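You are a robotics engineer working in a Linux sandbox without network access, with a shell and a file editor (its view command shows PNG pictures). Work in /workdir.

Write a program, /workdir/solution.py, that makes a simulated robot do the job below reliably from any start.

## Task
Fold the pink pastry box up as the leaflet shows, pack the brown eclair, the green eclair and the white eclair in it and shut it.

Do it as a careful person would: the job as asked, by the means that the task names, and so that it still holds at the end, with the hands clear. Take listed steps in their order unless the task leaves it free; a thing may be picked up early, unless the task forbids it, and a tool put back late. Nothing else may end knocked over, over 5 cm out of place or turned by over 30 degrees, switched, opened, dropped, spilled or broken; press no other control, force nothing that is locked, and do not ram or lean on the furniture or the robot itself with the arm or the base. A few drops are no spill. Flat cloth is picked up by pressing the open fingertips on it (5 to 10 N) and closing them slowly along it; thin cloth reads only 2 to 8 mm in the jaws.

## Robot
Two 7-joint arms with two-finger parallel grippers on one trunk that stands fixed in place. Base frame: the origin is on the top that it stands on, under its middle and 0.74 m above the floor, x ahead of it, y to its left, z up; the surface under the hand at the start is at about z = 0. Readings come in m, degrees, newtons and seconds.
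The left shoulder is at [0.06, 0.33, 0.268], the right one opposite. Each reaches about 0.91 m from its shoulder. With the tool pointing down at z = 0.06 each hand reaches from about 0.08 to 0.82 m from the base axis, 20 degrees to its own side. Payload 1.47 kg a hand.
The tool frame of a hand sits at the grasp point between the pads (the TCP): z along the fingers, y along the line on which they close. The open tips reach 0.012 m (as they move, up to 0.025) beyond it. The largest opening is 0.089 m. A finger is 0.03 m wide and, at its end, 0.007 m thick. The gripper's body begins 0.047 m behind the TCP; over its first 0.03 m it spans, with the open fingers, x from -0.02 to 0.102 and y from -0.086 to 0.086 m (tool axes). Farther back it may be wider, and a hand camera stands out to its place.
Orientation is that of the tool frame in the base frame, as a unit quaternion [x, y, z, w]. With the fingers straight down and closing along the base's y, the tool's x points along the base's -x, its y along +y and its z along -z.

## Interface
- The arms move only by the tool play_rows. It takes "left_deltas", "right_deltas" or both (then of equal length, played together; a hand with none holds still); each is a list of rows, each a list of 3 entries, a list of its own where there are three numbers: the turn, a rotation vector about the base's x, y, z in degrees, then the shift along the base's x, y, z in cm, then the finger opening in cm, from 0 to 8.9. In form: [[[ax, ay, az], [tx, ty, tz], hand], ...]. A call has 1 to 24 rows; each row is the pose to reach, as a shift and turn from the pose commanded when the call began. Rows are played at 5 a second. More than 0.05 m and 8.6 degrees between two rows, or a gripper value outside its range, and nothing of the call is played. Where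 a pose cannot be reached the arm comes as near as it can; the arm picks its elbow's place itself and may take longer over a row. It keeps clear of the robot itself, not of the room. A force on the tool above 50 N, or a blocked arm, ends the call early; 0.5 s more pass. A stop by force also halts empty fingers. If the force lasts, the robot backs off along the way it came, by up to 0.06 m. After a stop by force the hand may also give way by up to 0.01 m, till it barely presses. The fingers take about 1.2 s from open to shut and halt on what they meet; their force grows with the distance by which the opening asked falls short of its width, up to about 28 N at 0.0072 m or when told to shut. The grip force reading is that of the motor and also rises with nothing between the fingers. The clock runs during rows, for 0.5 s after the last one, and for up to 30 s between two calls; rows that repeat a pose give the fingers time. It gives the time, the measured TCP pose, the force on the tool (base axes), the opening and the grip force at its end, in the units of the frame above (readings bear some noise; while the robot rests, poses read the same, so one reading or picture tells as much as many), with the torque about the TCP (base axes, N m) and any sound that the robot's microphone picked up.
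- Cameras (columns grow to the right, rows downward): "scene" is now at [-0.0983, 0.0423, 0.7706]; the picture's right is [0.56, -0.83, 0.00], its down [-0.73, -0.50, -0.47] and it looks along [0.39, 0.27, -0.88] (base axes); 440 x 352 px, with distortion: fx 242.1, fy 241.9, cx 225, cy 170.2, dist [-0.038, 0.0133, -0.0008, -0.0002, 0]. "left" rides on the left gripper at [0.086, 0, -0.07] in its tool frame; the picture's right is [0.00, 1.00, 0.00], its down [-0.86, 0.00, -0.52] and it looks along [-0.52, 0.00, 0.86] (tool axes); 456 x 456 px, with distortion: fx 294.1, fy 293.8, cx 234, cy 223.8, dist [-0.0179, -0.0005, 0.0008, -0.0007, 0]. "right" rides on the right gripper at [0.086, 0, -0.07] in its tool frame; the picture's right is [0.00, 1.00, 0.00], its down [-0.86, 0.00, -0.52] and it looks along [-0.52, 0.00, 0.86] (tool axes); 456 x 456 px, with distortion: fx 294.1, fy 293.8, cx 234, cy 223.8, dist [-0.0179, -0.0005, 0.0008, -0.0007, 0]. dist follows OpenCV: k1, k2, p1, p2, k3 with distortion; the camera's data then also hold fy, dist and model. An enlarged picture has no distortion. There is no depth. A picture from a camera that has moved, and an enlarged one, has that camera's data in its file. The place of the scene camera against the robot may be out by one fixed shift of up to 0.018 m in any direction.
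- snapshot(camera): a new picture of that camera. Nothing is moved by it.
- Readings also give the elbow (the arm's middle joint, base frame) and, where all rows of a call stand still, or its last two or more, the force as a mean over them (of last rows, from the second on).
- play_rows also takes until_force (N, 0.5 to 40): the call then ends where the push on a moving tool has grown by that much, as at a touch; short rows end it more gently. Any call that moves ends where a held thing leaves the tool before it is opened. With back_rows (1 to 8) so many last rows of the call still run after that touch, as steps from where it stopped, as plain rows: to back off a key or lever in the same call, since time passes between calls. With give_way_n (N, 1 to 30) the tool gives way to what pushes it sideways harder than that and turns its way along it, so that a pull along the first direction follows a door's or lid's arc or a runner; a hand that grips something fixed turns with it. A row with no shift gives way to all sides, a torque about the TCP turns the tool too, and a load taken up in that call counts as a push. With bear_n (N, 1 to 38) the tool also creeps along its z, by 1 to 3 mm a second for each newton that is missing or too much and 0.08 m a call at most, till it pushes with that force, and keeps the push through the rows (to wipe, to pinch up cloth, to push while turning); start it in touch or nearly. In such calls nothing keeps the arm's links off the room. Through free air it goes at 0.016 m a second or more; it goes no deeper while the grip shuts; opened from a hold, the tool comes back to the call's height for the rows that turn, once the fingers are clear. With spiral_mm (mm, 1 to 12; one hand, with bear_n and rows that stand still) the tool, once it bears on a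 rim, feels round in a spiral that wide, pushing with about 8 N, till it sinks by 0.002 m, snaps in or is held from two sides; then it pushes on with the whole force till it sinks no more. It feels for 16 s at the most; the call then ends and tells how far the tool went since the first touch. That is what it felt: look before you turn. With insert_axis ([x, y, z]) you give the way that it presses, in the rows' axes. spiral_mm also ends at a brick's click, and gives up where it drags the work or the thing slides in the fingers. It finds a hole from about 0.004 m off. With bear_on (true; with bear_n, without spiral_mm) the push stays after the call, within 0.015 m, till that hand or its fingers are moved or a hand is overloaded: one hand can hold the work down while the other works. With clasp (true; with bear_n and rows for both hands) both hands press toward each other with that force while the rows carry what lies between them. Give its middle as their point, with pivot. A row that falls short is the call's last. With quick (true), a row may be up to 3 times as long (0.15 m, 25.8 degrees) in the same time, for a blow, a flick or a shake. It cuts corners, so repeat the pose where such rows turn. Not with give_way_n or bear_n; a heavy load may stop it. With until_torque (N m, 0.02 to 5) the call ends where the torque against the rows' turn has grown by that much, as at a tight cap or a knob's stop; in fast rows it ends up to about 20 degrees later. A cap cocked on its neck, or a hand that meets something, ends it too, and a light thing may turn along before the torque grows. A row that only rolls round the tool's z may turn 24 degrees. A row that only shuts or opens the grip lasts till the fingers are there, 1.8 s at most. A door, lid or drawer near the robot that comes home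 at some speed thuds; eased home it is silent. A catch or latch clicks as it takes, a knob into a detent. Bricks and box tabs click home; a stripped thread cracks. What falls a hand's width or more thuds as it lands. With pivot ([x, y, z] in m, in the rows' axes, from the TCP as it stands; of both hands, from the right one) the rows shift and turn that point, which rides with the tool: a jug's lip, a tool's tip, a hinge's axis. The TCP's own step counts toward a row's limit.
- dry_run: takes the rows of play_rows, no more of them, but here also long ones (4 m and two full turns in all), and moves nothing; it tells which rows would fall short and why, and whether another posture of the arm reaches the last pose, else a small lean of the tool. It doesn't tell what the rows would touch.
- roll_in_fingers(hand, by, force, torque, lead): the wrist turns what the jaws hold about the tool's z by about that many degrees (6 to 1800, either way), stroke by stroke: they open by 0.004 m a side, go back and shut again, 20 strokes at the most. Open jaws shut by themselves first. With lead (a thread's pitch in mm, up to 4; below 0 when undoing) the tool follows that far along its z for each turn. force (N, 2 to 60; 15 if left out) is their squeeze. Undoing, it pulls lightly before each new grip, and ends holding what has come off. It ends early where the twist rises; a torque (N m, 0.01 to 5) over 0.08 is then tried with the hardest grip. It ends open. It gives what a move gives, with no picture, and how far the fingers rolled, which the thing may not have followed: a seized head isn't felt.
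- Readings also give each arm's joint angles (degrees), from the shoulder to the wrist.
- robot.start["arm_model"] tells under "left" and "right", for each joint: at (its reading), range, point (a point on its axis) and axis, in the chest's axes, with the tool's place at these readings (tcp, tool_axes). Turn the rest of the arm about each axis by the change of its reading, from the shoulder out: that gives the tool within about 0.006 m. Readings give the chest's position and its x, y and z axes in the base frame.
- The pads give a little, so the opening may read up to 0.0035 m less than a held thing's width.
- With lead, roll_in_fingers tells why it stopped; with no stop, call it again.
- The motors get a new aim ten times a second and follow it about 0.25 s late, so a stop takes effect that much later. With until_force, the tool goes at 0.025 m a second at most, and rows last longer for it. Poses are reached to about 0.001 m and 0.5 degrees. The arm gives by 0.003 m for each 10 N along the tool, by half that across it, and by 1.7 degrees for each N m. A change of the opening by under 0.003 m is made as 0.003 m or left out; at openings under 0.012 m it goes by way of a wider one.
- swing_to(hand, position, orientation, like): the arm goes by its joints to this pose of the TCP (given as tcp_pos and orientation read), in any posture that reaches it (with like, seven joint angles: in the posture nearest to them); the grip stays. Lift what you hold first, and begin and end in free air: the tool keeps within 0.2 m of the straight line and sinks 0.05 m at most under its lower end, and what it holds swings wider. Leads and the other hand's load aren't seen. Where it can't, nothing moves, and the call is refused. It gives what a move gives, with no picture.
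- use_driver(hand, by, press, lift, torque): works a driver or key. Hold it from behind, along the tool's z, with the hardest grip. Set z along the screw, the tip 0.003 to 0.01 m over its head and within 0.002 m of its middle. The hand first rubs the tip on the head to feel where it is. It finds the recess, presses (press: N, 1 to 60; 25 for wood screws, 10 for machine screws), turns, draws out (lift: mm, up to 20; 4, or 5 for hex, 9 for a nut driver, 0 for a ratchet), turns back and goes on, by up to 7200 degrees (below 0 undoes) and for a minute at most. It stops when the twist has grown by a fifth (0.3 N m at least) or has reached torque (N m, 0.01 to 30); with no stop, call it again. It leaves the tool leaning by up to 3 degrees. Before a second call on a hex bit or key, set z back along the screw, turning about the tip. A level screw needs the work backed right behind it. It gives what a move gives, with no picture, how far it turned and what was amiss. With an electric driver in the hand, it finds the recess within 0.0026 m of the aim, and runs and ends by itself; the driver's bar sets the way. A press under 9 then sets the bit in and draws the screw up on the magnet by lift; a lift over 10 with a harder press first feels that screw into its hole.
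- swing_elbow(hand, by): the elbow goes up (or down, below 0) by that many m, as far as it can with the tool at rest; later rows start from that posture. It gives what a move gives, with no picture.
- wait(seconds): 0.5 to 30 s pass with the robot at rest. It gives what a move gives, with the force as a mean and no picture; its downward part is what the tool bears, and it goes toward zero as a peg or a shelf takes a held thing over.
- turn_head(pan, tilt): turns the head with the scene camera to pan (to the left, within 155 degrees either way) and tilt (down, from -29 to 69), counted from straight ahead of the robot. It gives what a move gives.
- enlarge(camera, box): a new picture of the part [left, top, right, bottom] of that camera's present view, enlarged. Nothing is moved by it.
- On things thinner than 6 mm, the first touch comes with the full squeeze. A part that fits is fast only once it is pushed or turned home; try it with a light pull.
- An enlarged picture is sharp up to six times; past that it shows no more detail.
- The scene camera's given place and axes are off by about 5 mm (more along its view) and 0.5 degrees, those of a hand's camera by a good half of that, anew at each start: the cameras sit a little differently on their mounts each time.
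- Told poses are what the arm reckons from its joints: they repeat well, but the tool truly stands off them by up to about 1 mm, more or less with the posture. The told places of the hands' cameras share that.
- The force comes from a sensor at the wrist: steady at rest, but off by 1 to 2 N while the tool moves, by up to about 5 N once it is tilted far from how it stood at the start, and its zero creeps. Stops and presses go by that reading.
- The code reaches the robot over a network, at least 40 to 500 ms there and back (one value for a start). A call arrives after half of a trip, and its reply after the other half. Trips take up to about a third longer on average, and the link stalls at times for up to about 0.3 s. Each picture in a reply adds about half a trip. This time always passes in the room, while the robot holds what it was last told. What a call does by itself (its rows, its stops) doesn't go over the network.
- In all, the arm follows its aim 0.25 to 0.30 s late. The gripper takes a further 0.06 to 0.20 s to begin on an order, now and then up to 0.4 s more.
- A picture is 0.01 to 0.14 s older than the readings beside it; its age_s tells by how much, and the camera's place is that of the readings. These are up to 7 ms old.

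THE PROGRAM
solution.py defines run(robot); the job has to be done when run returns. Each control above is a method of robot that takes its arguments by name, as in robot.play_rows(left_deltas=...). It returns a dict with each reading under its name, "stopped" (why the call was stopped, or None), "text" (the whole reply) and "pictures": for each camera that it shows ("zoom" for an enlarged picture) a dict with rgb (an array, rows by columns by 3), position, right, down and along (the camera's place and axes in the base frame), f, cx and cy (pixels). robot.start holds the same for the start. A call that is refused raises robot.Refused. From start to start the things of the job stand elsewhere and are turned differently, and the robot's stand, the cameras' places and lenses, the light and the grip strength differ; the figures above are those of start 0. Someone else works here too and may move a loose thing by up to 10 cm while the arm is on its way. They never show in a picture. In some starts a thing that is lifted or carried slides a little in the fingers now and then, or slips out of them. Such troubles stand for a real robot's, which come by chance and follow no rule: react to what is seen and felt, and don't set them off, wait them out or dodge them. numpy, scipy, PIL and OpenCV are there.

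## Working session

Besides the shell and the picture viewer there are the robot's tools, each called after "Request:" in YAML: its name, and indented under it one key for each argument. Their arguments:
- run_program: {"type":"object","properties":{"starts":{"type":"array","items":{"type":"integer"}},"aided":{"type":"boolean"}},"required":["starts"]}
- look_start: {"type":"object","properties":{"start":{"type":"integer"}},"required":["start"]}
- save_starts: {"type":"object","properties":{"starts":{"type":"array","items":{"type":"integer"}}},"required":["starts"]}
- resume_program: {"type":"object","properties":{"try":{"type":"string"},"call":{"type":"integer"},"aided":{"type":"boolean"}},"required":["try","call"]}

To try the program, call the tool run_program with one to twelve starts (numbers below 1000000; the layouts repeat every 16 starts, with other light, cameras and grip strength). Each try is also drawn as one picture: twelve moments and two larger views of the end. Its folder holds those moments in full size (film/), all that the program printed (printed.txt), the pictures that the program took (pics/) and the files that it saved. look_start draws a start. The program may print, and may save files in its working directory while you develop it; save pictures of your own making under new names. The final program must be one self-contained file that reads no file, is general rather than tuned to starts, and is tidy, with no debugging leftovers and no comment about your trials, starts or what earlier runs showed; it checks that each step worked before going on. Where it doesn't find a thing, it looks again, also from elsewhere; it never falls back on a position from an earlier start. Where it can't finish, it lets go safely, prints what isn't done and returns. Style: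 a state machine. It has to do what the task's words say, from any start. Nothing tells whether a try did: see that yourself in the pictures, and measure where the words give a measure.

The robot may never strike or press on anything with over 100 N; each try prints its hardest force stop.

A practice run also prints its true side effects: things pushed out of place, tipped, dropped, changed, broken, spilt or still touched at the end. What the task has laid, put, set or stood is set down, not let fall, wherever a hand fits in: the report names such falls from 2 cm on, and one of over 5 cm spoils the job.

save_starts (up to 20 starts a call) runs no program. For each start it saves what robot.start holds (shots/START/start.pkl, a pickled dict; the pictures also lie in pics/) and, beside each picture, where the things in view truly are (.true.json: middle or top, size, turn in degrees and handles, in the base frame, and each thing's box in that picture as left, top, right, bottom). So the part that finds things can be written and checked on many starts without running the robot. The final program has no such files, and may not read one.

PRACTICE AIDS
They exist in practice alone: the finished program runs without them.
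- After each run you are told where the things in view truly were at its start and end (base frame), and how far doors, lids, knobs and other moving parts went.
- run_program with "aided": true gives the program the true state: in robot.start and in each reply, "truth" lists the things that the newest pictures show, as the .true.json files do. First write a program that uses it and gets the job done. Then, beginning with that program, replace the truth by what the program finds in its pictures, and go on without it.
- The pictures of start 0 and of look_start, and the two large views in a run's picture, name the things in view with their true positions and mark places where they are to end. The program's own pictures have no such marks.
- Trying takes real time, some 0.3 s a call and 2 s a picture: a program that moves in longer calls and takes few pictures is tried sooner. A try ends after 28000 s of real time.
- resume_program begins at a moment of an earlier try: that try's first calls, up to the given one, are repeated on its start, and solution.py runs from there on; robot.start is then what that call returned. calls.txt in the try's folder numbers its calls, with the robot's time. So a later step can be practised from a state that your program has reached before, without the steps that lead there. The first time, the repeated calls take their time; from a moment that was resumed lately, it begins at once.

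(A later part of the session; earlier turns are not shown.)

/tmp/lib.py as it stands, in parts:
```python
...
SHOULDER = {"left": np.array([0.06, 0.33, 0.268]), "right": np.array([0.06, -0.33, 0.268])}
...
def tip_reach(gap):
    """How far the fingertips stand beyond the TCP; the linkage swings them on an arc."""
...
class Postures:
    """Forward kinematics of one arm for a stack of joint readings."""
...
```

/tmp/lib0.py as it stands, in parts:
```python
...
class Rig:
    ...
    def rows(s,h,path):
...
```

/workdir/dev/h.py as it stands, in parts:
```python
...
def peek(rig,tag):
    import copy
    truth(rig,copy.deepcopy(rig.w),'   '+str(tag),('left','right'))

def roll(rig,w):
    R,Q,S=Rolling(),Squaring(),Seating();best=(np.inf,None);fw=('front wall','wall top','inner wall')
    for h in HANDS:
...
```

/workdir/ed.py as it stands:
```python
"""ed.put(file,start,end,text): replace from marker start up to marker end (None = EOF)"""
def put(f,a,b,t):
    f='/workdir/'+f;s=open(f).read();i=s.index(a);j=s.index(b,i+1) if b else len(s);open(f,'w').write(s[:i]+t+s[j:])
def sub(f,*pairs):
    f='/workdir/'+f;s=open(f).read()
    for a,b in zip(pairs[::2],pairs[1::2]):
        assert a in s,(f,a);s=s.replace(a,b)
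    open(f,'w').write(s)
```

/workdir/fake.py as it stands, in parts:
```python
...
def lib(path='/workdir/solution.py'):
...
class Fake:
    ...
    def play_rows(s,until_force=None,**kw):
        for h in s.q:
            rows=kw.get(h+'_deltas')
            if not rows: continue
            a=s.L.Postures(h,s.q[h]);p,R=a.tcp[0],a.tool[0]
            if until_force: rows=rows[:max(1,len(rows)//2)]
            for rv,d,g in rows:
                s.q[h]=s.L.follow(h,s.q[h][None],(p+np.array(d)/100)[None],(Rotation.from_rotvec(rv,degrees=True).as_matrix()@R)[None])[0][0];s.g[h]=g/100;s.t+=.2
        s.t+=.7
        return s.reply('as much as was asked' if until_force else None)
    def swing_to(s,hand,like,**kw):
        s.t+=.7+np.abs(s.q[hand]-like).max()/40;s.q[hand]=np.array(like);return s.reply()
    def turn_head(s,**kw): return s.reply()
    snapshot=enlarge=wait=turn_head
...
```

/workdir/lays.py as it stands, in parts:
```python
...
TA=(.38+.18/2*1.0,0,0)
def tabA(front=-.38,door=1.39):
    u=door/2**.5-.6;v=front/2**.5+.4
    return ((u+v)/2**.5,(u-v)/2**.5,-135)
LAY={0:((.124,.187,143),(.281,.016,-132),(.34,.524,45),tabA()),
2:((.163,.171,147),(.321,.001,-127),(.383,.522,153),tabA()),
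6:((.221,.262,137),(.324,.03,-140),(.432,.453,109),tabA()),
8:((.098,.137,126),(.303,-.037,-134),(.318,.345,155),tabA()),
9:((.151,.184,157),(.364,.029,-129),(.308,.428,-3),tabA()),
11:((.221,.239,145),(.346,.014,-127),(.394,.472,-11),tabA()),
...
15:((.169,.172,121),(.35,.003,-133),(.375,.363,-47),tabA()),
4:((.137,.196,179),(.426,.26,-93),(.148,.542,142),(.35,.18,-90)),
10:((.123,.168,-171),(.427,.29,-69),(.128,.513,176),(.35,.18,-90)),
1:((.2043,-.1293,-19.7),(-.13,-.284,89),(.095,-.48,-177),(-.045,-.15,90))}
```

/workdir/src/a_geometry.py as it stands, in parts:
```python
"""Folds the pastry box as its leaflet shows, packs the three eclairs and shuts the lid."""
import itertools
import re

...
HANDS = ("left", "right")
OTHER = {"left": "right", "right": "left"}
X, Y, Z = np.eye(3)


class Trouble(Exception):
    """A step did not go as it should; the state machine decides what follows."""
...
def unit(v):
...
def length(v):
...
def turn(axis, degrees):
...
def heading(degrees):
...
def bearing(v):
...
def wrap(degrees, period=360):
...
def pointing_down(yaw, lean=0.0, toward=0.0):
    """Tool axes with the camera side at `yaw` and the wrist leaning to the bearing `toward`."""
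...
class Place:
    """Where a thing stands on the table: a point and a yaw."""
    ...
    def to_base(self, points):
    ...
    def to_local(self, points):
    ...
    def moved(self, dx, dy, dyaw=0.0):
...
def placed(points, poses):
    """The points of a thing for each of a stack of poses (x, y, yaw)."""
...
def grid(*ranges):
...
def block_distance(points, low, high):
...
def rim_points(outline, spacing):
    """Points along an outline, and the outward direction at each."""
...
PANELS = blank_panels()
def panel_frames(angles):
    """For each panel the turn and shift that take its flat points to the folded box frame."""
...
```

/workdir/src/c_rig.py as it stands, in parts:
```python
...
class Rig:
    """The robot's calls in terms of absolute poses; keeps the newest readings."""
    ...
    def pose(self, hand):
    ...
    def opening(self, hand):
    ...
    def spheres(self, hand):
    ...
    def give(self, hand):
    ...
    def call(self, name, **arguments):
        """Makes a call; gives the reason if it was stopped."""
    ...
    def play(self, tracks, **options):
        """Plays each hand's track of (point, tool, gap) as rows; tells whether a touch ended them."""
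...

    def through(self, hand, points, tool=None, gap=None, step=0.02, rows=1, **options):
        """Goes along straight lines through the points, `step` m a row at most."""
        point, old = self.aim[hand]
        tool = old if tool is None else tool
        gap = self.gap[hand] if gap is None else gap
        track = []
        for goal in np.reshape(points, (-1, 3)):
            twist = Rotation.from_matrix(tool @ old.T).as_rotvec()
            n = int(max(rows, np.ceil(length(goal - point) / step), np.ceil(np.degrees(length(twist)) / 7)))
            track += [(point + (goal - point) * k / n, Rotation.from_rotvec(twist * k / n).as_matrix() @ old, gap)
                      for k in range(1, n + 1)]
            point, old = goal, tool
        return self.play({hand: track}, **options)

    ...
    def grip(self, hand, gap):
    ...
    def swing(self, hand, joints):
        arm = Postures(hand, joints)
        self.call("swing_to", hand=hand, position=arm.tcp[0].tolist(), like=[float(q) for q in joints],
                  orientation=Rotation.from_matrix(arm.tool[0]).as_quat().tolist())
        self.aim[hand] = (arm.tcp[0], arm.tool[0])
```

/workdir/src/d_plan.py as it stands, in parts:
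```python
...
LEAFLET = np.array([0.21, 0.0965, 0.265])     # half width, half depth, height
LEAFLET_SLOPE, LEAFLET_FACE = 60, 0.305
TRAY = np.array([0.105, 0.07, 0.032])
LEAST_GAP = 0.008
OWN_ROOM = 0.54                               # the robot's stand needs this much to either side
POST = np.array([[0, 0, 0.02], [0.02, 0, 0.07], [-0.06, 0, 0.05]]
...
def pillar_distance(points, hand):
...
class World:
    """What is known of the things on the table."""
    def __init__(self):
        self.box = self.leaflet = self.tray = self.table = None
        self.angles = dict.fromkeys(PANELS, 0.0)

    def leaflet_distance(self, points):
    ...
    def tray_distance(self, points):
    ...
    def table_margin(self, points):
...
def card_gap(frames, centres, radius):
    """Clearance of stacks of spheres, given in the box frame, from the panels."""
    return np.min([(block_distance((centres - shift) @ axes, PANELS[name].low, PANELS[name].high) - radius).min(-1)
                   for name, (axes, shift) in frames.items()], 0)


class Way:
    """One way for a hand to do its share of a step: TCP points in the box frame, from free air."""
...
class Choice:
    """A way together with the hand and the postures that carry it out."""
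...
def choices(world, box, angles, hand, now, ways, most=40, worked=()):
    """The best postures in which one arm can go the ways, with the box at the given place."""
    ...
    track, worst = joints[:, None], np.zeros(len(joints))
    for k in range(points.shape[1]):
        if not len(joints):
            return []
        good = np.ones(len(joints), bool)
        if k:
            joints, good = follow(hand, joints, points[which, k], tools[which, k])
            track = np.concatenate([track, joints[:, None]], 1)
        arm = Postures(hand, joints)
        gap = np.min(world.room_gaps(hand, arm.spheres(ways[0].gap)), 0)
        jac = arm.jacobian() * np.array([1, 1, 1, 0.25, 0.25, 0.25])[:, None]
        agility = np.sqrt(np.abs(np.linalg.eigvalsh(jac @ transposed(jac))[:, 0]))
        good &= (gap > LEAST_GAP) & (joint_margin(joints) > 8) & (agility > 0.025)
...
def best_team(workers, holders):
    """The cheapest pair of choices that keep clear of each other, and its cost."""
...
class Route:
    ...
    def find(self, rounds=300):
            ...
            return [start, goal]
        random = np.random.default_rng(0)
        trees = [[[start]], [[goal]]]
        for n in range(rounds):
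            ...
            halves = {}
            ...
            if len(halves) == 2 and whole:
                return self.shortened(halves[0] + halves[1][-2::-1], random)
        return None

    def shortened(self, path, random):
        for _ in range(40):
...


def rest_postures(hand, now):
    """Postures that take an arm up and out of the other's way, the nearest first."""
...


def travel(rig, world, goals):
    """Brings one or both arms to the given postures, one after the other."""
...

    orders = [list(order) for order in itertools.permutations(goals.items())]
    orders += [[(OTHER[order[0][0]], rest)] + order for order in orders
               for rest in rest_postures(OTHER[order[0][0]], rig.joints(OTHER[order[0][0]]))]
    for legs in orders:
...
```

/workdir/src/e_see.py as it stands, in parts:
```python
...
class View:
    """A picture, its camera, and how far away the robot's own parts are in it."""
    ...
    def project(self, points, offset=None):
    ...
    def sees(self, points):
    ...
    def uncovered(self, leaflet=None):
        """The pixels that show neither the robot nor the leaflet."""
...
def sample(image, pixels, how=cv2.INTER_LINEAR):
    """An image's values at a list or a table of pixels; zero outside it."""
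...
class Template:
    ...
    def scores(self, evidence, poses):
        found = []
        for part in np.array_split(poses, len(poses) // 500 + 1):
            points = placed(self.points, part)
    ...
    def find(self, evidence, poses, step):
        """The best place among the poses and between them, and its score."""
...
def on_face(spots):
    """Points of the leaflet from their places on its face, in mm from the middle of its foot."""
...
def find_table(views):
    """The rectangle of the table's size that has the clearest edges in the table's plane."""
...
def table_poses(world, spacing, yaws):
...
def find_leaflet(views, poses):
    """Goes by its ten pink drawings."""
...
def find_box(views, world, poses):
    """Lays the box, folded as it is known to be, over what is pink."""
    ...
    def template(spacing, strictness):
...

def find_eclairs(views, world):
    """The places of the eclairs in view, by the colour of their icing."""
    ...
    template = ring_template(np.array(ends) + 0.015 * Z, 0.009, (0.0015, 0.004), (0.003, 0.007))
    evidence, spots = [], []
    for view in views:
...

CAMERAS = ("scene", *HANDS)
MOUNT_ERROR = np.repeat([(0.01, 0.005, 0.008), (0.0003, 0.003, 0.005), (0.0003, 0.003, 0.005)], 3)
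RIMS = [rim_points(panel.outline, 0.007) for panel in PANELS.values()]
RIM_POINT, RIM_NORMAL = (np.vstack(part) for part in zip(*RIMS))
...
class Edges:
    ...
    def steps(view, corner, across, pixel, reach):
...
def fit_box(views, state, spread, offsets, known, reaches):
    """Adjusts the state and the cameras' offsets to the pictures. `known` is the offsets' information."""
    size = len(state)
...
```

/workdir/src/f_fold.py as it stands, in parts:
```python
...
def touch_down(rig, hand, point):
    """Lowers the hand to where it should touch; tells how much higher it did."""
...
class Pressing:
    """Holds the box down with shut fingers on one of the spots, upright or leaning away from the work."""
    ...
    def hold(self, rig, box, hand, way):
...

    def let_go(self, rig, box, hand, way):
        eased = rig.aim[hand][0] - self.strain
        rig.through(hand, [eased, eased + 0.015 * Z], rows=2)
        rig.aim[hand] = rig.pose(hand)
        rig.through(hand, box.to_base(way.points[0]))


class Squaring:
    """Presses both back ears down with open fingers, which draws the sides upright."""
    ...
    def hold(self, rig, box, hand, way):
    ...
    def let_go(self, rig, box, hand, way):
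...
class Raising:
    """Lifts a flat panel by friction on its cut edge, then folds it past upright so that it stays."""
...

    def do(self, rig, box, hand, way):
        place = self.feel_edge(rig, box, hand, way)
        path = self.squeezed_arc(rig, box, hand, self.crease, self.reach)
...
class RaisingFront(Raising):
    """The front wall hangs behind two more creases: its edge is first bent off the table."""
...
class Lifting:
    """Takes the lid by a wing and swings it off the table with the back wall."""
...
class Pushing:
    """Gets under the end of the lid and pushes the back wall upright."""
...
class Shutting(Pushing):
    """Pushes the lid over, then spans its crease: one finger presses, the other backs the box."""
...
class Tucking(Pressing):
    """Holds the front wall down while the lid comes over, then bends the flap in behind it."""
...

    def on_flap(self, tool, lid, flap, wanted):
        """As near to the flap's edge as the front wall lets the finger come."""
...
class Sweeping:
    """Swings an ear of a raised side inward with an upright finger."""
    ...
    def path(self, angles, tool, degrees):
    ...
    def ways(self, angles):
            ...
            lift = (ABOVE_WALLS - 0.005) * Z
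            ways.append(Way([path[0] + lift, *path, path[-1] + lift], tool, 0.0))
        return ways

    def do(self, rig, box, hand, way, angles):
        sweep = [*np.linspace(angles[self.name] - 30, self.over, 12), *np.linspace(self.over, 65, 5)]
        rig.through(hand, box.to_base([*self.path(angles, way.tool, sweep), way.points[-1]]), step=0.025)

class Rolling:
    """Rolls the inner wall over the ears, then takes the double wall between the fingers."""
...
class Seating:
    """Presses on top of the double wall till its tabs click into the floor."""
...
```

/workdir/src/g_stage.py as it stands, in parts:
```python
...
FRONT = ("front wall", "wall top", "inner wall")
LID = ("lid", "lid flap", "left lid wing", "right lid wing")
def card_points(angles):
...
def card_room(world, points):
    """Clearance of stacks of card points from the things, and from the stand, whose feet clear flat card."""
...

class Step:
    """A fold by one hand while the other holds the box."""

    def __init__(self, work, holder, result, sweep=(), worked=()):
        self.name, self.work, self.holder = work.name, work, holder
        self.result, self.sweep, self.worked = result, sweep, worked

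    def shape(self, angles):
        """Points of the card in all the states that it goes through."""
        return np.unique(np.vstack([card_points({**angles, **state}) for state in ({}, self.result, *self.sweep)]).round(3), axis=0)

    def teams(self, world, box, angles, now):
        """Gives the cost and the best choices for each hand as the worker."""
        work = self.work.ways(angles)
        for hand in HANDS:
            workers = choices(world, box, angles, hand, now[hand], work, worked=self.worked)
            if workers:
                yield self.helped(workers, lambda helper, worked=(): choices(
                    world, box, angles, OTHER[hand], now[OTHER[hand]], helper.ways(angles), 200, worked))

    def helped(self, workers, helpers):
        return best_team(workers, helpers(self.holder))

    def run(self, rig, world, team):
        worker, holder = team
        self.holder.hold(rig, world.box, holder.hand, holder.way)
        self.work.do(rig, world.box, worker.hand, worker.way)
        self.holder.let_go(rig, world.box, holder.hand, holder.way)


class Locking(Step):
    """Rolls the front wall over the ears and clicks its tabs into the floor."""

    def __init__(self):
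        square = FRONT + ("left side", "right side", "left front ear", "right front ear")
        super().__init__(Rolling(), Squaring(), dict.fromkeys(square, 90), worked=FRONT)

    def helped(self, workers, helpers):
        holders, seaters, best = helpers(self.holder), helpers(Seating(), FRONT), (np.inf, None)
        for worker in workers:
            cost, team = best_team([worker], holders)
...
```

```bash
cd /workdir && python3 - <<'E'
from ed import *
import re
s=open('src/f_fold.py').read()
s=re.sub(r"\n *(peek|log)\(.*","",s);open('src/f_fold.py','w').write(s)
sub('src/f_fold.py',"ways.append(Way([path[0] + lift, *path, path[-1] + lift], tool, 0.0))","ways.append(Way([path[0] + lift, *path, path[-1] + lift], tool, 0.0, angles=dict(angles)))",
"""    def do(self, rig, box, hand, way, angles):
        sweep = [*np.linspace(angles[self.name]""","""    def do(self, rig, box, hand, way):
        sweep = [*np.linspace(way.angles[self.name]""","[*self.path(angles, way.tool, sweep)","[*self.path(way.angles, way.tool, sweep)")
sub('src/d_plan.py',"""    return np.min([(block_distance((centres - shift) @ axes, PANELS[name].low, PANELS[name].high) - radius).min(-1)
                   for name, (axes, shift) in frames.items()], 0)""","""    return np.min([(block_distance((centres - shift) @ axes, PANELS[name].low, PANELS[name].high) - radius).min(-1)
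                   for name, (axes, shift) in frames.items()] + [np.ones(centres.shape[:-2])], 0)""",
"        self.box = self.leaflet = self.tray = self.table = None\n","        self.box = self.leaflet = self.tray = self.table = NOWHERE\n        self.eclairs = {}\n",
"LEAST_GAP = 0.008\n","NOWHERE = Place(9, 9, 0)\nLEAST_GAP = 0.008\n",
"        random = np.random.default_rng(0)\n","","random.","RANDOM.",", random)",")","path, random","path") if 0 else None
sub('src/d_plan.py',"""frames.items()], 0)""","""frames.items()] + [np.ones(centres.shape[:-2])], 0)""",
"        self.box = self.leaflet = self.tray = self.table = None\n","        self.box = self.leaflet = self.tray = self.table = NOWHERE\n        self.eclairs = {}\n",
"LEAST_GAP = 0.008\n","NOWHERE = Place(9, 9, 0)\nLEAST_GAP = 0.008\n",
"        random = np.random.default_rng(0)\n","","random.","RANDOM.",", random)",")")
sub('src/a_geometry.py',"X, Y, Z = np.eye(3)\n","X, Y, Z = np.eye(3)\nRANDOM = np.random.default_rng(0)\n")
put('src/d_plan.py','def rest_postures','def travel','''def rest_postures(now):
    """Postures that take an arm up and out of the other's way; the first also clears the view."""
    roll = np.clip(now[6], -150, 150)
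    return np.array([[15, -25, 0, 75, 0, 130, roll], [-20, -25, 0, 100, 0, 105, roll]])


def best_choice(rig, world, frame, angles, ways, hands=HANDS, worked=PANELS):
    """The best choice for a move of one hand, or None."""
    found = [choice for hand in hands for choice in choices(world, frame, angles, hand, rig.joints(hand), ways, 1, worked)]
    return min(found, key=lambda choice: choice.cost, default=None)


''')
sub('src/d_plan.py',"rest_postures(OTHER[order[0][0]], rig","rest_postures(rig")
open('src/d_plan.py','a').write('''

def take_places(rig, world, team):
    """Brings the hands to the beginnings of their ways; an idle arm goes up out of the way."""
    goals = {hand: rest_postures(rig.joints(hand))[0] for hand in HANDS}
    for choice in team:
        rig.grip(choice.hand, choice.way.gap)
        goals[choice.hand] = choice.joints[0]
    travel(rig, world, goals)
''')
sub('src/c_rig.py',"""        arm = Postures(hand, joints)
        self.call(""","""        if np.abs(joints - self.joints(hand)).max() < 0.3:
            return
        arm = Postures(hand, joints)
        self.call(""","        self.aim[hand] = (arm.tcp[0], arm.tool[0])\n","""        self.aim[hand] = (arm.tcp[0], arm.tool[0])
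        if np.abs(joints - self.joints(hand)).max() > 12:
            raise Trouble("an arm came to another posture than planned")
""")
put('src/g_stage.py','class Step:',None,'''class Step:
    """A fold by one hand while the other holds the box. It has worked once its panel is at `enough` degrees."""

    def __init__(self, work, holder, enough, result, sweep=(), worked=()):
        self.name, self.work, self.holder = work.name, work, holder
        self.enough, self.result, self.sweep, self.worked = enough, result, sweep, worked
        self.tries, self.angles = 0, None

    def is_done(self, angles):
        return angles[self.name] >= self.enough

    def prepare(self, angles):
        """Works out the ways, and the points that the card will newly pass through."""
        if angles != self.angles:
            self.angles, self.ways = dict(angles), {}
            now = card_points(angles)
            later = np.array([card_points({**angles, **state}) for state in (self.result, *self.sweep)])
            self.swept = np.vstack([now[:1], later[length(later - now) > 0.003]])

    def best(self, rig, world, box, angles):
        """The cost and the choices of the best team with the box at that place."""
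        def options(hand, part, most, worked=()):
            if part not in self.ways:
                self.ways[part] = part.ways(angles)
            return choices(world, box, angles, hand, rig.joints(hand), self.ways[part], most, worked) if self.ways[part] else []

        self.prepare(angles)
        best = (np.inf, None)
        for hand in HANDS if min(card_room(world, box.to_base(self.swept))) > 0 else ():
            workers = options(hand, self.work, 40, self.worked)
            if workers and workers[0].cost < best[0]:
                best = min(best, self.helped(workers, functools.partial(options, OTHER[hand])), key=lambda team: team[0])
        return best

    def helped(self, workers, options):
        return best_team(workers, options(self.holder, 200))

    def run(self, rig, world, team):
        worker, holder = team
        self.holder.hold(rig, world.box, holder.hand, holder.way)
        self.work.do(rig, world.box, worker.hand, worker.way)
        self.holder.let_go(rig, world.box, holder.hand, holder.way)


class Locking(Step):
    """Rolls the front wall over the ears and clicks its tabs into the floor."""

    def __init__(self):
        square = FRONT + ("left side", "right side", "left front ear", "right front ear")
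        super().__init__(Rolling(), Squaring(), 255, dict.fromkeys(square, 90), worked=FRONT)
        self.seating = Seating()

    def is_done(self, angles):
        return sum(angles[name] for name in FRONT) >= self.enough

    def helped(self, workers, options):
        holders, seaters, best = options(self.holder, 200), options(self.seating, 200, FRONT), (np.inf, None)
        for worker in workers:
            cost, team = best_team([worker], holders)
            more, second = best_team([Choice(worker.hand, worker.way, worker.joints[-1:], 0)], seaters)
            if (cost + more) * 0.7 < best[0]:
                best = ((cost + more) * 0.7, team + second[1:])
        return best

    def run(self, rig, world, team):
        worker, _, seater = team
        super().run(rig, world, team[:2])
        world.angles.update(self.result)
        rig.grip(seater.hand, 0)
        travel(rig, world, {seater.hand: seater.joints[0]})
        self.seating.do(rig, world.box, seater.hand, seater.way)
        self.work.let_go(rig, world.box, worker.hand, worker.way)


class Closing(Step):
    """One hand brings the lid over while the other tucks its flap in."""

    def __init__(self):
        super().__init__(Shutting(), Tucking(), 172, {"back wall": 88, "lid": 93, "lid flap": 86}, [{"back wall": 70}], LID)

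    def is_done(self, angles):
        return angles["back wall"] + angles["lid"] >= self.enough

    def run(self, rig, world, team):
        box, shutting, tucking = world.box, self.work, self.holder
        (pusher, push), (tucker, tuck) = ((choice.hand, choice.way) for choice in team)
        astride = functools.partial(shutting.astride, push.tool)
        tucking.hold(rig, box, tucker, tuck)
        rig.through(pusher, box.to_base(push.path), step=0.012)
        rig.play({pusher: track(box, np.linspace(push.path[-1], astride(57), 9), push.tool, np.linspace(0, shutting.GAP, 9))})
        tucking.let_go(rig, box, tucker, tuck)
        rig.through(pusher, box.to_base(astride(64)), step=0.004)
        bend, lead = np.split(tuck.path, [len(tucking.BEND)])
        rig.through(tucker, box.to_base(bend), step=0.006)
        rig.play({pusher: track(box, [astride(stage[0]) for stage in tucking.LEAD], push.tool, shutting.GAP),
                  tucker: track(box, lead, tuck.tool, 0)}, until_force=15)
        rig.through(tucker, box.to_base([lead[-1] - 0.02 * Y, tuck.points[0]]))
        rig.through(pusher, box.to_base(astride(93)), step=0.003, until_force=15)
        rig.through(pusher, box.to_base(np.array([astride(88), push.points[-1]]) + 0.003 * Y), step=0.005)


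def leaflet_steps():
    """The steps in their order; those in one group may go in any order."""
    words = (("left", -1), ("right", 1))
    sides = [Step(Raising(f"{word} side", 141, (-0.045, 0, 0.045)),
                  Pressing([(-0.03 * s, -0.04), (-0.03 * s, 0.05)], 90 + 90 * s, 34),
                  55, {f"{word} side": 69}, [{f"{word} side": 25}]) for word, s in words]
    ears = [[Step(Sweeping(f"{word} {end} ear", over), Pressing([(0, y)], 90 * np.sign(y), 12), rest - 12, {f"{word} {end} ear": rest})
             for word, _ in words] for end, over, rest, y in (("back", 164, 82, -0.15), ("front", 140, 72, 0.2))]
    front = Step(RaisingFront(), Pressing([(-0.03, 0.045), (0.03, 0.045)], 90, 34),
                 35, {"front wall": 52, "inner wall": 22}, [{"front wall": 15}], FRONT)
    wings = [Step(Raising(f"{word} lid wing", 166, (-0.0145 * s,)),
                  Pressing([(-0.025 * s, 0.17), (-0.025 * s, 0.22)], 90 + 90 * s, 34),
                  72, {f"{word} lid wing": 86}, [{f"{word} lid wing": 25}]) for word, s in words]
    flap = Step(Raising("lid flap", 100, (0,)), Pressing([(0, 0.14), (0, 0.16)], -90, 34), 30, {"lid flap": 48})
    lifting = Step(Lifting(), Pressing([(-0.02, -0.03), (0.02, -0.03)], -90, 20), 10, {"back wall": 16}, [{"back wall": 40}], LID)
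    pushing = Step(Pushing(), Pressing([(0, -0.03)], -90, 20), 27, {"back wall": 38}, [{"back wall": 70}], LID)
    return [sides, *ears, [front], [Locking()], wings + [flap], [lifting], [pushing], [Closing()]]
''')
sub('src/a_geometry.py',"import itertools\n","import copy\nimport enum\nimport functools\nimport itertools\n")
sub('src/f_fold.py',"    def on_flap(self","""    def let_go(self, rig, box, hand, way):
        \"\"\"Comes off the wall and out from under the flap.\"\"\"
        free = way.points[-1] + 0.007 * Z
        out = free - 0.04 * Y + 0.02 * Z
        rig.through(hand, [rig.aim[hand][0] - self.strain, *box.to_base([free, out])], rows=2)
        rig.through(hand, box.to_base(out * [1, 1, 0] + (way.path[0] + 0.01) * Z), gap=0.0)

    def on_flap(self""")
sub('src/d_plan.py',"""    orders += [[(OTHER""","""    if len(goals) == 2:
        orders += [[(OTHER""","               for rest in rest_postures(rig","                   for rest in rest_postures(rig")
put('src/e_see.py',"    found = []\n    while len(poses)","\n\nCAMERAS =",'''    found = {}
    for _ in range(4):
        if len(poses) and len(found) < 3:
            place, score = template.find(evidence, poses, (0.008, 0.008, 12))
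            icing = place.to_base(grid((-0.006, 0, 0.006), np.linspace(-0.03, 0.03, 15), [0.028]))
            tints = [np.median(sample(view.light, view.project(icing))[view.sees(icing)], 0) - np.median(view.light[view.uncovered()], 0)
                     for view, _ in evidence if view.sees(icing).mean() > 0.5]
            if tints and score > least * len(tints):
                red, green, blue = np.mean(tints, 0)
                found.setdefault("green" if 2 * green - red - blue > 0.25 else "brown" if green < -0.45 else "white", place)
            spines = place.to_local(placed(np.outer((-0.033, 0, 0.033), Y), poses))
            poses = poses[block_distance(spines, -0.033 * Y, 0.033 * Y).min(1) > 0.027]
    return found
''')
sub('src/e_see.py',"def find_eclairs(views, world):","def find_eclairs(views, world, least):","evidence, spots = [], []","evidence, spots = [], [np.empty((0, 3))]")
E
cat > src/h_eyes.py <<'E'


class Eyes:
    """Takes pictures and keeps the world up to date with them."""

    CAMERA = np.array([0.086, 0, -0.07])     # a hand's camera and the middle of its free view, in tool axes
    SIGHT = unit([-0.42, 0, 0.9])
    NEARBY = grid(np.arange(-0.14, 0.15, 0.02), np.arange(-0.14, 0.15, 0.02), np.arange(-48, 49, 8))

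    def __init__(self, rig, world):
        self.rig, self.world = rig, world
        self.offsets = np.zeros((len(CAMERAS), 9))
        self.known = np.diag(MOUNT_ERROR ** -2)

    def view(self, camera, box=None):
        robot = self.rig.robot
        picture = robot.enlarge(camera=camera, box=box)["pictures"]["zoom"] if box else robot.snapshot(camera=camera)["pictures"][camera]
        return View(camera, picture, [self.rig.spheres(hand) for hand in HANDS], self.offsets[CAMERAS.index(camera)])

    def head_view(self, pan):
        self.rig.call("turn_head", pan=pan, tilt=69)
        self.scene = self.view("scene")
        return self.scene

    def close_view(self, points):
        """The part of the head's view that holds the points, enlarged."""
        pixels = self.scene.project(points)
        corners = np.clip([pixels.min(0) - 18, pixels.max(0) + 18], 0, self.scene.pink.shape[::-1])
        return self.view("scene", corners.astype(int).ravel().tolist() if np.ptp(corners, axis=0).min() > 30 else None)

    def hand_view(self, target, distance, hands=HANDS, yaws=range(0, 360, 30)):
        """Brings a hand's camera over a point; None if no hand can look there."""
        ways = []
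        for yaw, lean, more in itertools.product(yaws, (20, 0), (0, 0.06)):
            tool = pointing_down(yaw, lean, yaw + 180)
            ways.append(Way([-tool @ (self.CAMERA + self.SIGHT * (distance + more))], tool, 0.089, more * 8 - lean / 40))
        choice = best_choice(self.rig, self.world, Place(*target[:2], 0), {}, ways, hands)
        if choice:
            take_places(self.rig, self.world, [choice])
            return self.view(choice.hand)
        return None

    def survey(self):
        """Finds the table, the leaflet and the blank; gives the views."""
        world = self.world
        views = [self.head_view(pan) for pan in (-130, -65, 65, 130, 0)]
        world.table, clearness = find_table(views)
        views += [self.view(hand) for hand in HANDS]
        world.leaflet, likeness = find_leaflet(views, table_poses(world, 0.02, range(0, 360, 8)))
        if abs(wrap(world.leaflet.yaw - world.table.yaw)) > 90:
            world.table = world.table.moved(0, 0, 180)
        first = find_box(views, world, table_poses(world, 0.025, range(0, 360, 8)))[0]
        turned = find_box(views, world, table_poses(world, 0.025, first.yaw + np.arange(60, 300, 8)))[0]
        world.box = max(first, turned, key=lambda place: self.fit_blank(views, place))
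        if clearness < 1 or likeness < 0.1 or self.fit_blank(views, world.box) < 0.6:
            raise Trouble("the table, the leaflet or the blank is not to be seen")
        return views

    def fit_blank(self, views, place):
        """Fits the flat blank, and the cameras' offsets with it; tells how well its outline agrees."""
        self.offsets[:] = 0
        state, errors, agreed = fit_box(views, np.append(place.pose, np.zeros(len(PANELS))), np.append((0.02, 0.02, 5), [0.01] * len(PANELS)),
                                        self.offsets, np.diag(MOUNT_ERROR ** -2), (0.02, 0.012, 0.008, 0.005, 0.003, 0.003))
        self.known = np.linalg.inv(errors[len(state):, len(state):])
        self.world.box = Place(*state[:3])
        return agreed

    def calibrate(self):
        """Looks at the blank from two sides with each hand, which shows how the cameras sit."""
        world, views = self.world, []
        middle = world.box.to_base(0.03 * Y)
        for hand in HANDS:
            views.append(self.hand_view(middle, 0.36, [hand]))
            yaw = bearing(self.rig.pose(hand)[1][:, 0])
            views.append(self.hand_view(middle, 0.25, [hand], yaw + np.arange(100, 261, 20)))
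            views.append(self.close_view(world.box.to_base(card_points({}))))
        if self.fit_blank([view for view in views if view], world.box) < 0.7:
            raise Trouble("the views of the blank do not agree")

    def leaflet(self):
        """Finds the leaflet anew; tells how far it is from where it was thought to be."""
        old = self.world.leaflet
        self.world.leaflet, likeness = find_leaflet([self.view(camera) for camera in CAMERAS], old.pose + self.NEARBY)
        if likeness < 0.06:
            self.world.leaflet = old
            raise Trouble("the leaflet is not where it should be")
        return length(self.world.leaflet.origin - old.origin)

    def box(self, unsure=()):
        """Measures the box's place and folds anew; tells how far it is from where it was thought to be."""
        return 0

    def eclairs(self, views):
        found = find_eclairs(views, self.world, 0.15)
        self.world.eclairs.update(found)
        return found
E
cat > src/i_move.py <<'E'


# ---------------------------------------------------------------- making room

def between(poses, step=(0.04, 0.04, 12)):
    """Poses along the straight legs from each of the poses to the next."""
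    return np.vstack([poses[:1]] + [np.linspace(a, b, int(np.abs((b - a) / step).max()) + 2)[1:] for a, b in zip(poses, poses[1:])])


def riding(place, poses, point, tool):
    """The points and tools, in a thing's own frame, of a hand that goes with it through the poses."""
    return list(place.to_local(placed(point[None], poses)[:, 0])), [turn(Z, yaw - place.yaw) @ tool for yaw in poses[:, 2]]


def go_along(rig, place, hand, points, tools, step=0.015, **options):
    rig.through(hand, place.to_base(points), place.axes @ tools, step=step, **options)


class Dragging:
    """Slides the flat blank under a pressing finger."""

    TURNS = [0]
    SLIP = 1.15

    def ways(self, world, goal):
        shift = world.box.to_local(goal * [1, 1, 0]) * self.SLIP
        ways = Pressing([(0.045 * Y + unit(shift) * ahead)[:2] for ahead in (0.02, 0.06)], bearing(shift), 0, (20,)).ways({})
        return [Way([way.points[0], *(way.points[1] + np.outer(np.linspace(0, 1, 5), shift)), way.points[0] + shift],
                    way.tool, 0.0, way.cost, min(way.footing, way.footing + shift, key=lambda p: world.table_margin(world.box.to_base(p))))
                for way in ways]

    def do(self, rig, box, hand, way):
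        touch_down(rig, hand, box.to_base(way.points[1]))
        pressed = box.to_base(way.points[1:-1]) - rig.give(hand)[2, 2] * 18 * Z
        rig.through(hand, pressed, rows=2)
        rig.through(hand, box.to_base(way.points[-2:]))


class Carrying:
    """Slides and turns the box by a raised side."""

    TURNS = range(-60, 61, 15)

    def ways(self, world, goal):
        ways = []
        for (word, s), yaw, y in itertools.product((("left", -1), ("right", 1)), (90, 270), (0, -0.025, 0.025)):
            if world.angles[word + " side"] > 48:
                pinch, tool = np.array([0.0785 * s, y, 0.026 + tip_reach(0)]), pointing_down(yaw)
                poses = np.linspace(world.box.pose, goal, 8)
                points, tools = riding(world.box, poses, pinch, tool)
                above = riding(world.box, poses, pinch + (0.008 * s, 0, 0.055), tool)[0]
                ways.append(Way([above[0], *points, above[-1]], [tool, *tools, tools[-1]], 0.05, abs(y) * 10))
        return ways

    def do(self, rig, box, hand, way):
        if rig.through(hand, box.to_base(way.points[0] - 0.055 * Z), until_force=6):
            raise Trouble("the fingers met the box too early")
        rig.through(hand, box.to_base(way.points[1]), gap=0.02)
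        rig.grip(hand, 0)
        go_along(rig, box, hand, way.points[2:-1], way.tools[2:-1])
        rig.through(hand, box.to_base(way.points[-1] - 0.055 * Z), gap=0.05, rows=4)
        rig.through(hand, box.to_base(way.points[-1]))


def box_poses(world, turns):
    """Poses that the box can be slid to on a straight way, the likelier ones first."""
    shifts = grid(np.arange(-0.3, 0.31, 0.02), np.arange(-0.3, 0.31, 0.02), turns)
    shifts = shifts + RANDOM.uniform(-1, 1, shifts.shape) * (0.01, 0.01, max(turns) / 8)
    poses = world.box.pose + shifts
    poses = poses[world.table_margin(placed(PANELS["floor"].outline, poses)).min(1) > -0.005]
    card = card_points(world.angles)
    things, stand = card_room(world, world.box.to_base(card))
    for share in np.linspace(1, 0.125, 8):
        room = card_room(world, placed(card, world.box.pose + (poses - world.box.pose) * share))
        poses = poses[(room[0] > min(things - 0.003, 0.012)) & (room[1] > min(stand - 0.003, 0.005))]
    return poses[np.argsort(length((poses - world.box.pose) * (1, 1, 0.002)) + RANDOM.uniform(0, 0.5, len(poses)))]


def leaflet_track(world, goal):
    """Poses by which the leaflet can slide to the goal without touching anything, or None."""
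    rim = rim_points(CORNERS * LEAFLET, 0.025)[0]
    frames = panel_frames(world.angles)
    for back in (0.04, 0.08, 0):
        behind = world.leaflet.axes[:, 1] * back
        poses = between([world.leaflet.pose, min(world.leaflet.pose, goal, key=lambda pose: length(pose[:2])) + behind, goal])
        points = placed(rim, poses)
        gaps = np.array([world.tray_distance(points).min(1), world.table_margin(points).min(1), card_gap(frames, world.box.to_local(points), 0),
                         np.min([pillar_distance(points, hand) for hand in HANDS], (0, 2)), length(points).min(1) - 0.08])
        if (gaps >= np.minimum(gaps[:, :1] - 0.002, 0.008)).all():
            return poses
    return None


def leaflet_choice(rig, world, goals):
    """The first of the goals that a hand can slide the leaflet to by its top edge: the choice and the poses."""
    without = copy.copy(world)
    without.leaflet = NOWHERE
    for goal in goals:
        poses = leaflet_track(world, goal)
        if poses is not None:
            ways = []
            for yaw, x in itertools.product((0, 180), (0, -40, 40)):
                tool = pointing_down(yaw, 90 - LEAFLET_SLOPE, 90)
                points, tools = riding(world.leaflet, poses, on_face((x, 300)) + 0.002 * Y, tool)
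                back = -0.07 * tool[:, 2]
                ways.append(Way([points[0] + back, *points, points[-1] + back], [tool, *tools, tools[-1]], 0.06, abs(x) / 60))
            choice = best_choice(rig, without, world.leaflet, {}, ways)
            if choice and choice.cost < 3.5:
                return choice, poses
    return None, None


def slide_leaflet(rig, place, hand, way):
    if rig.through(hand, place.to_base(way.points[:2]), place.axes @ way.tool, until_force=3):
        raise Trouble("the fingers met the leaflet too early")
    rig.grip(hand, 0.02)
    rig.grip(hand, 0)
    go_along(rig, place, hand, way.points[1:-1] + 0.002 * Z, way.tools[1:-1], 0.012)
    rig.through(hand, place.to_base(way.points[-2]))
    rig.grip(hand, way.gap)
    rig.through(hand, place.to_base(way.points[-1]))


# ---------------------------------------------------------------- packing

class Packing:
    """Carries an eclair low over the table and sets it down at `slot` across the box."""

    GRASP = 0.006 + tip_reach(0.034)
    LOW, OVER_WALL, LOOK = 0.036, 0.057, 0.1

    def __init__(self, eclair, slot):
        self.eclair, self.slot = eclair, slot

    def ways(self, box, hand):
        foot = SHOULDER[hand] * [1, 1, 0]
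        a, b = self.eclair.origin - foot, box.to_base([self.slot, -0.15, 0]) - foot
        shares = np.linspace(0, 1, 13)
        arc = [foot + heading(bearing(a) + s * wrap(bearing(b) - bearing(a))) * (length(a) * (1 - s) + length(b) * s)
               + Z * (self.GRASP + self.LOW) for s in shares]
        inward = [[self.slot, y, self.GRASP + z] for y, z in ((-0.125, self.OVER_WALL), (0.002, self.OVER_WALL), (0.002, -0.001))]
        points = [*box.to_local([self.eclair.origin + Z * (self.GRASP + self.LOOK), *arc]), *inward]
        ways = []
        for first, last, more in itertools.product((90, 270), (90, 270), (0, -360, 360)):
            first += self.eclair.yaw - box.yaw
            spin = wrap(last - first) + more
            if abs(spin) < 250:
                tools = [pointing_down(first + s * spin) for s in (0, *shares)] + [pointing_down(last, -4 * np.sign(self.slot))] * 3
                ways.append(Way(points, tools, 0.05, abs(spin) / 200))
        return ways

    def choice(self, rig, world, hands=HANDS):
        found = [best_choice(rig, world, world.box, world.angles, self.ways(world.box, hand), [hand], ()) for hand in hands]
        return min(filter(None, found), key=lambda choice: choice.cost, default=None)

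    @staticmethod
    def check_held(rig, hand):
        if rig.opening(hand) < 0.0328:
            rig.carrying = False
            raise Trouble("the eclair is not in the fingers")

    def pick(self, rig, box, hand, way):
        rig.through(hand, self.eclair.origin + np.outer((0.05, 0.028), Z) + Z * self.GRASP, box.axes @ way.tool)
        rig.through(hand, self.eclair.origin + Z * self.GRASP, step=0.005, until_force=3)
        if rig.aim[hand][0][2] > self.GRASP + 0.005:
            raise Trouble("the fingers met something beside the eclair")
        rig.grip(hand, 0.04)
        rig.grip(hand, 0.032)
        self.check_held(rig, hand)
        rig.carrying = True

    def carry(self, rig, box, hand, way):
        for part in (slice(1, 2), slice(2, -3), slice(-3, -1)):
            go_along(rig, box, hand, way.points[part], way.tools[part])
            self.check_held(rig, hand)

    def set_down(self, rig, box, hand, way):
        rig.through(hand, box.to_base(way.points[-1]), step=0.004, until_force=2)
        if rig.aim[hand][0][2] > self.GRASP + 0.012:
            raise Trouble("the eclair does not go down into its place")
        rig.carrying = False
        rig.grip(hand, 0.037)
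        rig.through(hand, box.to_base(way.points[-2]), step=0.01)

    def spread(self, rig, box, hand, way):
        """Eases the two outer eclairs apart with the backs of the fingers."""
        middle = box.to_base([0, 0.002, self.GRASP])
        rig.through(hand, middle + self.OVER_WALL * Z, pointing_down(bearing(box.axes @ way.tools[-1][:, 0])), gap=0.0, rows=4)
        rig.through(hand, middle + 0.025 * Z)
        if not rig.through(hand, middle + 0.001 * Z, until_force=3):
            rig.shift(hand, -0.001 * Z, gap=0.038)
            rig.grip(hand, 0.03)
        rig.through(hand, middle + self.OVER_WALL * Z)
E
cat > src/j_job.py <<'E'


# ---------------------------------------------------------------- the state machine

State = enum.Enum("State", "SURVEY FIND_TRAY CLEAR CALIBRATE PLAN SHIFT FOLD PACK RESTORE RECOVER RETIRE DONE")

COLOURS = ("brown", "green", "white")
SLOTS = (0.037, -0.037, 0.0)
WORK_PLACE = np.array([0.25, 0, 0])
COMFORT = 3.8      # a team that costs more has little room


class Job:
    """One method for each state; each gives the next state."""

    def __init__(self, robot):
        self.rig, self.world = Rig(robot), World()
        self.eyes = Eyes(self.rig, self.world)
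        self.groups = leaflet_steps()
        self.packed = []
        self.leaflet_way = None     # the poses by which the leaflet was slid aside
        self.shifts = self.setbacks = 0

    def run(self):
        state = State.SURVEY
        while state is not State.DONE:
            try:
                state = getattr(self, state.name.lower())()
            except Trouble as trouble:
                state = self.after_trouble(state, trouble)

    def after_trouble(self, state, trouble):
        print(f"{state.name}: {trouble}")
        self.setbacks += 1
        if state is not State.RECOVER:
            self.resume = State.PLAN if state in (State.SHIFT, State.FOLD, State.PACK) else state
        if self.setbacks > 6:
            self.resume = State.RESTORE if self.setbacks < 9 else State.RETIRE
        return State.RECOVER if self.setbacks < 12 else State.DONE

    def survey(self):
        rig = self.rig
        for hand in HANDS:
            rig.swing(hand, np.append(rig.joints(hand)[0], rest_postures(rig.joints(hand))[0, 1:]))
        for hand in HANDS:
            for joints in np.linspace(rig.joints(hand), rest_postures(rig.joints(hand))[0], int(abs(rig.joints(hand)[0]) / 45) + 2)[1:]:
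                rig.swing(hand, joints)
        self.overview = self.eyes.survey()
        return State.FIND_TRAY

    def find_tray(self):
        """Looks where the overview shows an eclair, then at what it left hidden."""
        world = self.world
        cues = [place.origin for place in find_eclairs(self.overview, world, 0.04).values()]
        hidden = table_poses(world, 0.04, [0])
        hidden = hidden[(world.table_margin(hidden) > 0.05) & ~np.any([view.sees(hidden) for view in self.overview], 0)]
        for _ in range(6):
            if not cues and len(hidden):
                cues = [hidden[(length(hidden[:, None] - hidden) < 0.13).sum(1).argmax()]]
            if cues:
                hidden = hidden[length(hidden - cues[0]) > 0.13]
                view = self.eyes.hand_view(cues.pop(0), 0.28)
                found = np.array([place.origin for place in self.eyes.eclairs([view] if view else []).values()])
                if len(found) == 3:
                    world.tray = Place(*found.mean(0)[:2], bearing(np.linalg.svd(found - found.mean(0))[2][0]))
                    return State.CLEAR
                cues = list(found[:1]) + cues
        raise Trouble("the eclairs are not to be seen")

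    def move_leaflet(self, goals):
        rig, world = self.rig, self.world
        choice, poses = leaflet_choice(rig, world, goals)
        if not choice:
            return None
        take_places(rig, world, [choice])
        if self.eyes.leaflet() > 0.02:
            raise Trouble("the leaflet has been moved")
        slide_leaflet(rig, world.leaflet, choice.hand, choice.way)
        world.leaflet = Place(*poses[-1])
        return poses

    def clear(self):
        """Slides the leaflet aside if it stands where the hands will work."""
        world = self.world
        if world.leaflet_distance(WORK_PLACE) < 0.2:
            goals = table_poses(world, 0.04, [world.leaflet.yaw])
            room = length(placed(rim_points(CORNERS * LEAFLET, 0.05)[0], goals) - WORK_PLACE).min(1)
            order = np.argsort(0.1 * length(goals - world.leaflet.pose) - np.minimum(room, 0.36))
            self.leaflet_way = self.move_leaflet(goals[order][room[order] > 0.2])
            self.eyes.leaflet()
        return State.CALIBRATE

    def calibrate(self):
        self.eyes.calibrate()
        return State.PLAN

    def packing(self):
        return Packing(self.world.eclairs[COLOURS[len(self.packed)]], SLOTS[len(self.packed)])

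    def rate(self, step, box, angles):
        """A step's best team; the last step needs a place where the box can be packed and can stay."""
        if isinstance(step, Closing) and self.leaflet_way is not None:
            shut = box.to_base(card_points({**angles, **step.result}))
            if min(block_distance(Place(*pose).to_local(shut), -LEAFLET, LEAFLET).min() for pose in self.leaflet_way) < 0:
                return np.inf, None
        cost, team = step.best(self.rig, self.world, box, angles)
        if team and isinstance(step, Closing):
            world = copy.copy(self.world)
            world.box, world.angles = box, angles
            for colour, slot in list(zip(COLOURS, SLOTS))[len(self.packed):]:
                if not Packing(world.eclairs[colour], slot).choice(self.rig, world):
                    return np.inf, None
        return cost, team

    def plan(self):
        world = self.world
        while self.groups and not self.groups[0]:
            del self.groups[0]
        if not self.groups:
            return State.RESTORE
        cost, self.team, self.step = min(((*self.rate(step, world.box, world.angles), step) for step in self.groups[0]), key=lambda plan: plan[0])
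        if not self.team or (cost > COMFORT and not self.shifts and not self.packed):
            return State.SHIFT
        return State.PACK if isinstance(self.step, Closing) and len(self.packed) < 3 else State.FOLD

    def worth(self, box):
        """How well a place serves the coming steps, up to the first that it does not serve."""
        angles, total = dict(self.world.angles), 0
        for group in self.groups:
            costs = []
            for step in group:
                costs.append(self.rate(step, box, angles)[0])
                if costs[-1] < np.inf:
                    angles.update(step.result)
                    total += 1 / (1 + (costs[-1] / COMFORT) ** 2)
            if max(costs) > COMFORT:
                break
        return total

    def shift(self):
        """Brings the box to a place where the hands have room for the next steps."""
        rig, world = self.rig, self.world
        self.shifts += 1
        mover = Carrying() if max(world.angles["left side"], world.angles["right side"]) > 48 else Dragging()
        places = (Place(*pose) for pose in box_poses(world, mover.TURNS)[:700])
        places = (box for box in places if any(self.rate(step, box, world.angles)[1] for step in self.groups[0]))
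        for box in sorted(itertools.islice(places, 12), key=self.worth, reverse=True) if self.shifts < 6 else ():
            choice = best_choice(rig, world, world.box, world.angles, mover.ways(world, box.pose))
            if choice:
                take_places(rig, world, [choice])
                if self.eyes.box() < 0.008:
                    mover.do(rig, world.box, choice.hand, choice.way)
                    world.box = box
                    self.eyes.box()
                return State.PLAN
        raise Trouble("no place on the table serves for the next step")

    def fold(self):
        rig, world, step = self.rig, self.world, self.step
        take_places(rig, world, self.team[:2])
        if self.eyes.box() > 0.008:
            return State.PLAN
        step.tries += 1
        step.run(rig, world, self.team)
        world.angles.update(step.result)
        self.eyes.box(step.result)
        if not step.is_done(world.angles):
            raise Trouble(f"the {step.name} did not stay folded")
        self.groups[0].remove(step)
        self.shifts = self.setbacks = 0
        return State.PLAN

    def pack(self):
        rig, world = self.rig, self.world
        colour = COLOURS[len(self.packed)]
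        expected, choice = world.eclairs[colour], self.packing().choice(rig, world)
        take_places(rig, world, [choice])
        if colour not in self.eyes.eclairs([self.eyes.view(choice.hand)]):
            raise Trouble(f"the {colour} eclair is not where it was")
        packing = self.packing()
        if length(packing.eclair.origin - expected.origin) > 0.015 or abs(wrap(packing.eclair.yaw - expected.yaw, 180)) > 12:
            return State.PLAN
        way = min(packing.ways(world.box, choice.hand), key=lambda way: np.abs(way.tools - choice.way.tools).sum())
        for part in (packing.pick, packing.carry, packing.set_down):
            part(rig, world.box, choice.hand, way)
        self.packed.append(colour)
        if len(self.packed) == 2:
            packing.spread(rig, world.box, choice.hand, way)
        rig.shift(choice.hand, 0.04 * Z, gap=0.089, rows=3)
        self.eyes.box()
        self.setbacks = 0
        return State.PLAN

    def restore(self):
        """Puts the leaflet back where it stood."""
        if self.leaflet_way is not None:
            home = self.leaflet_way[0]
            near = grid((0, -0.012, 0.012, -0.024, 0.024), (0, -0.012, 0.012, -0.024, 0.024), [0])
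            self.eyes.leaflet()
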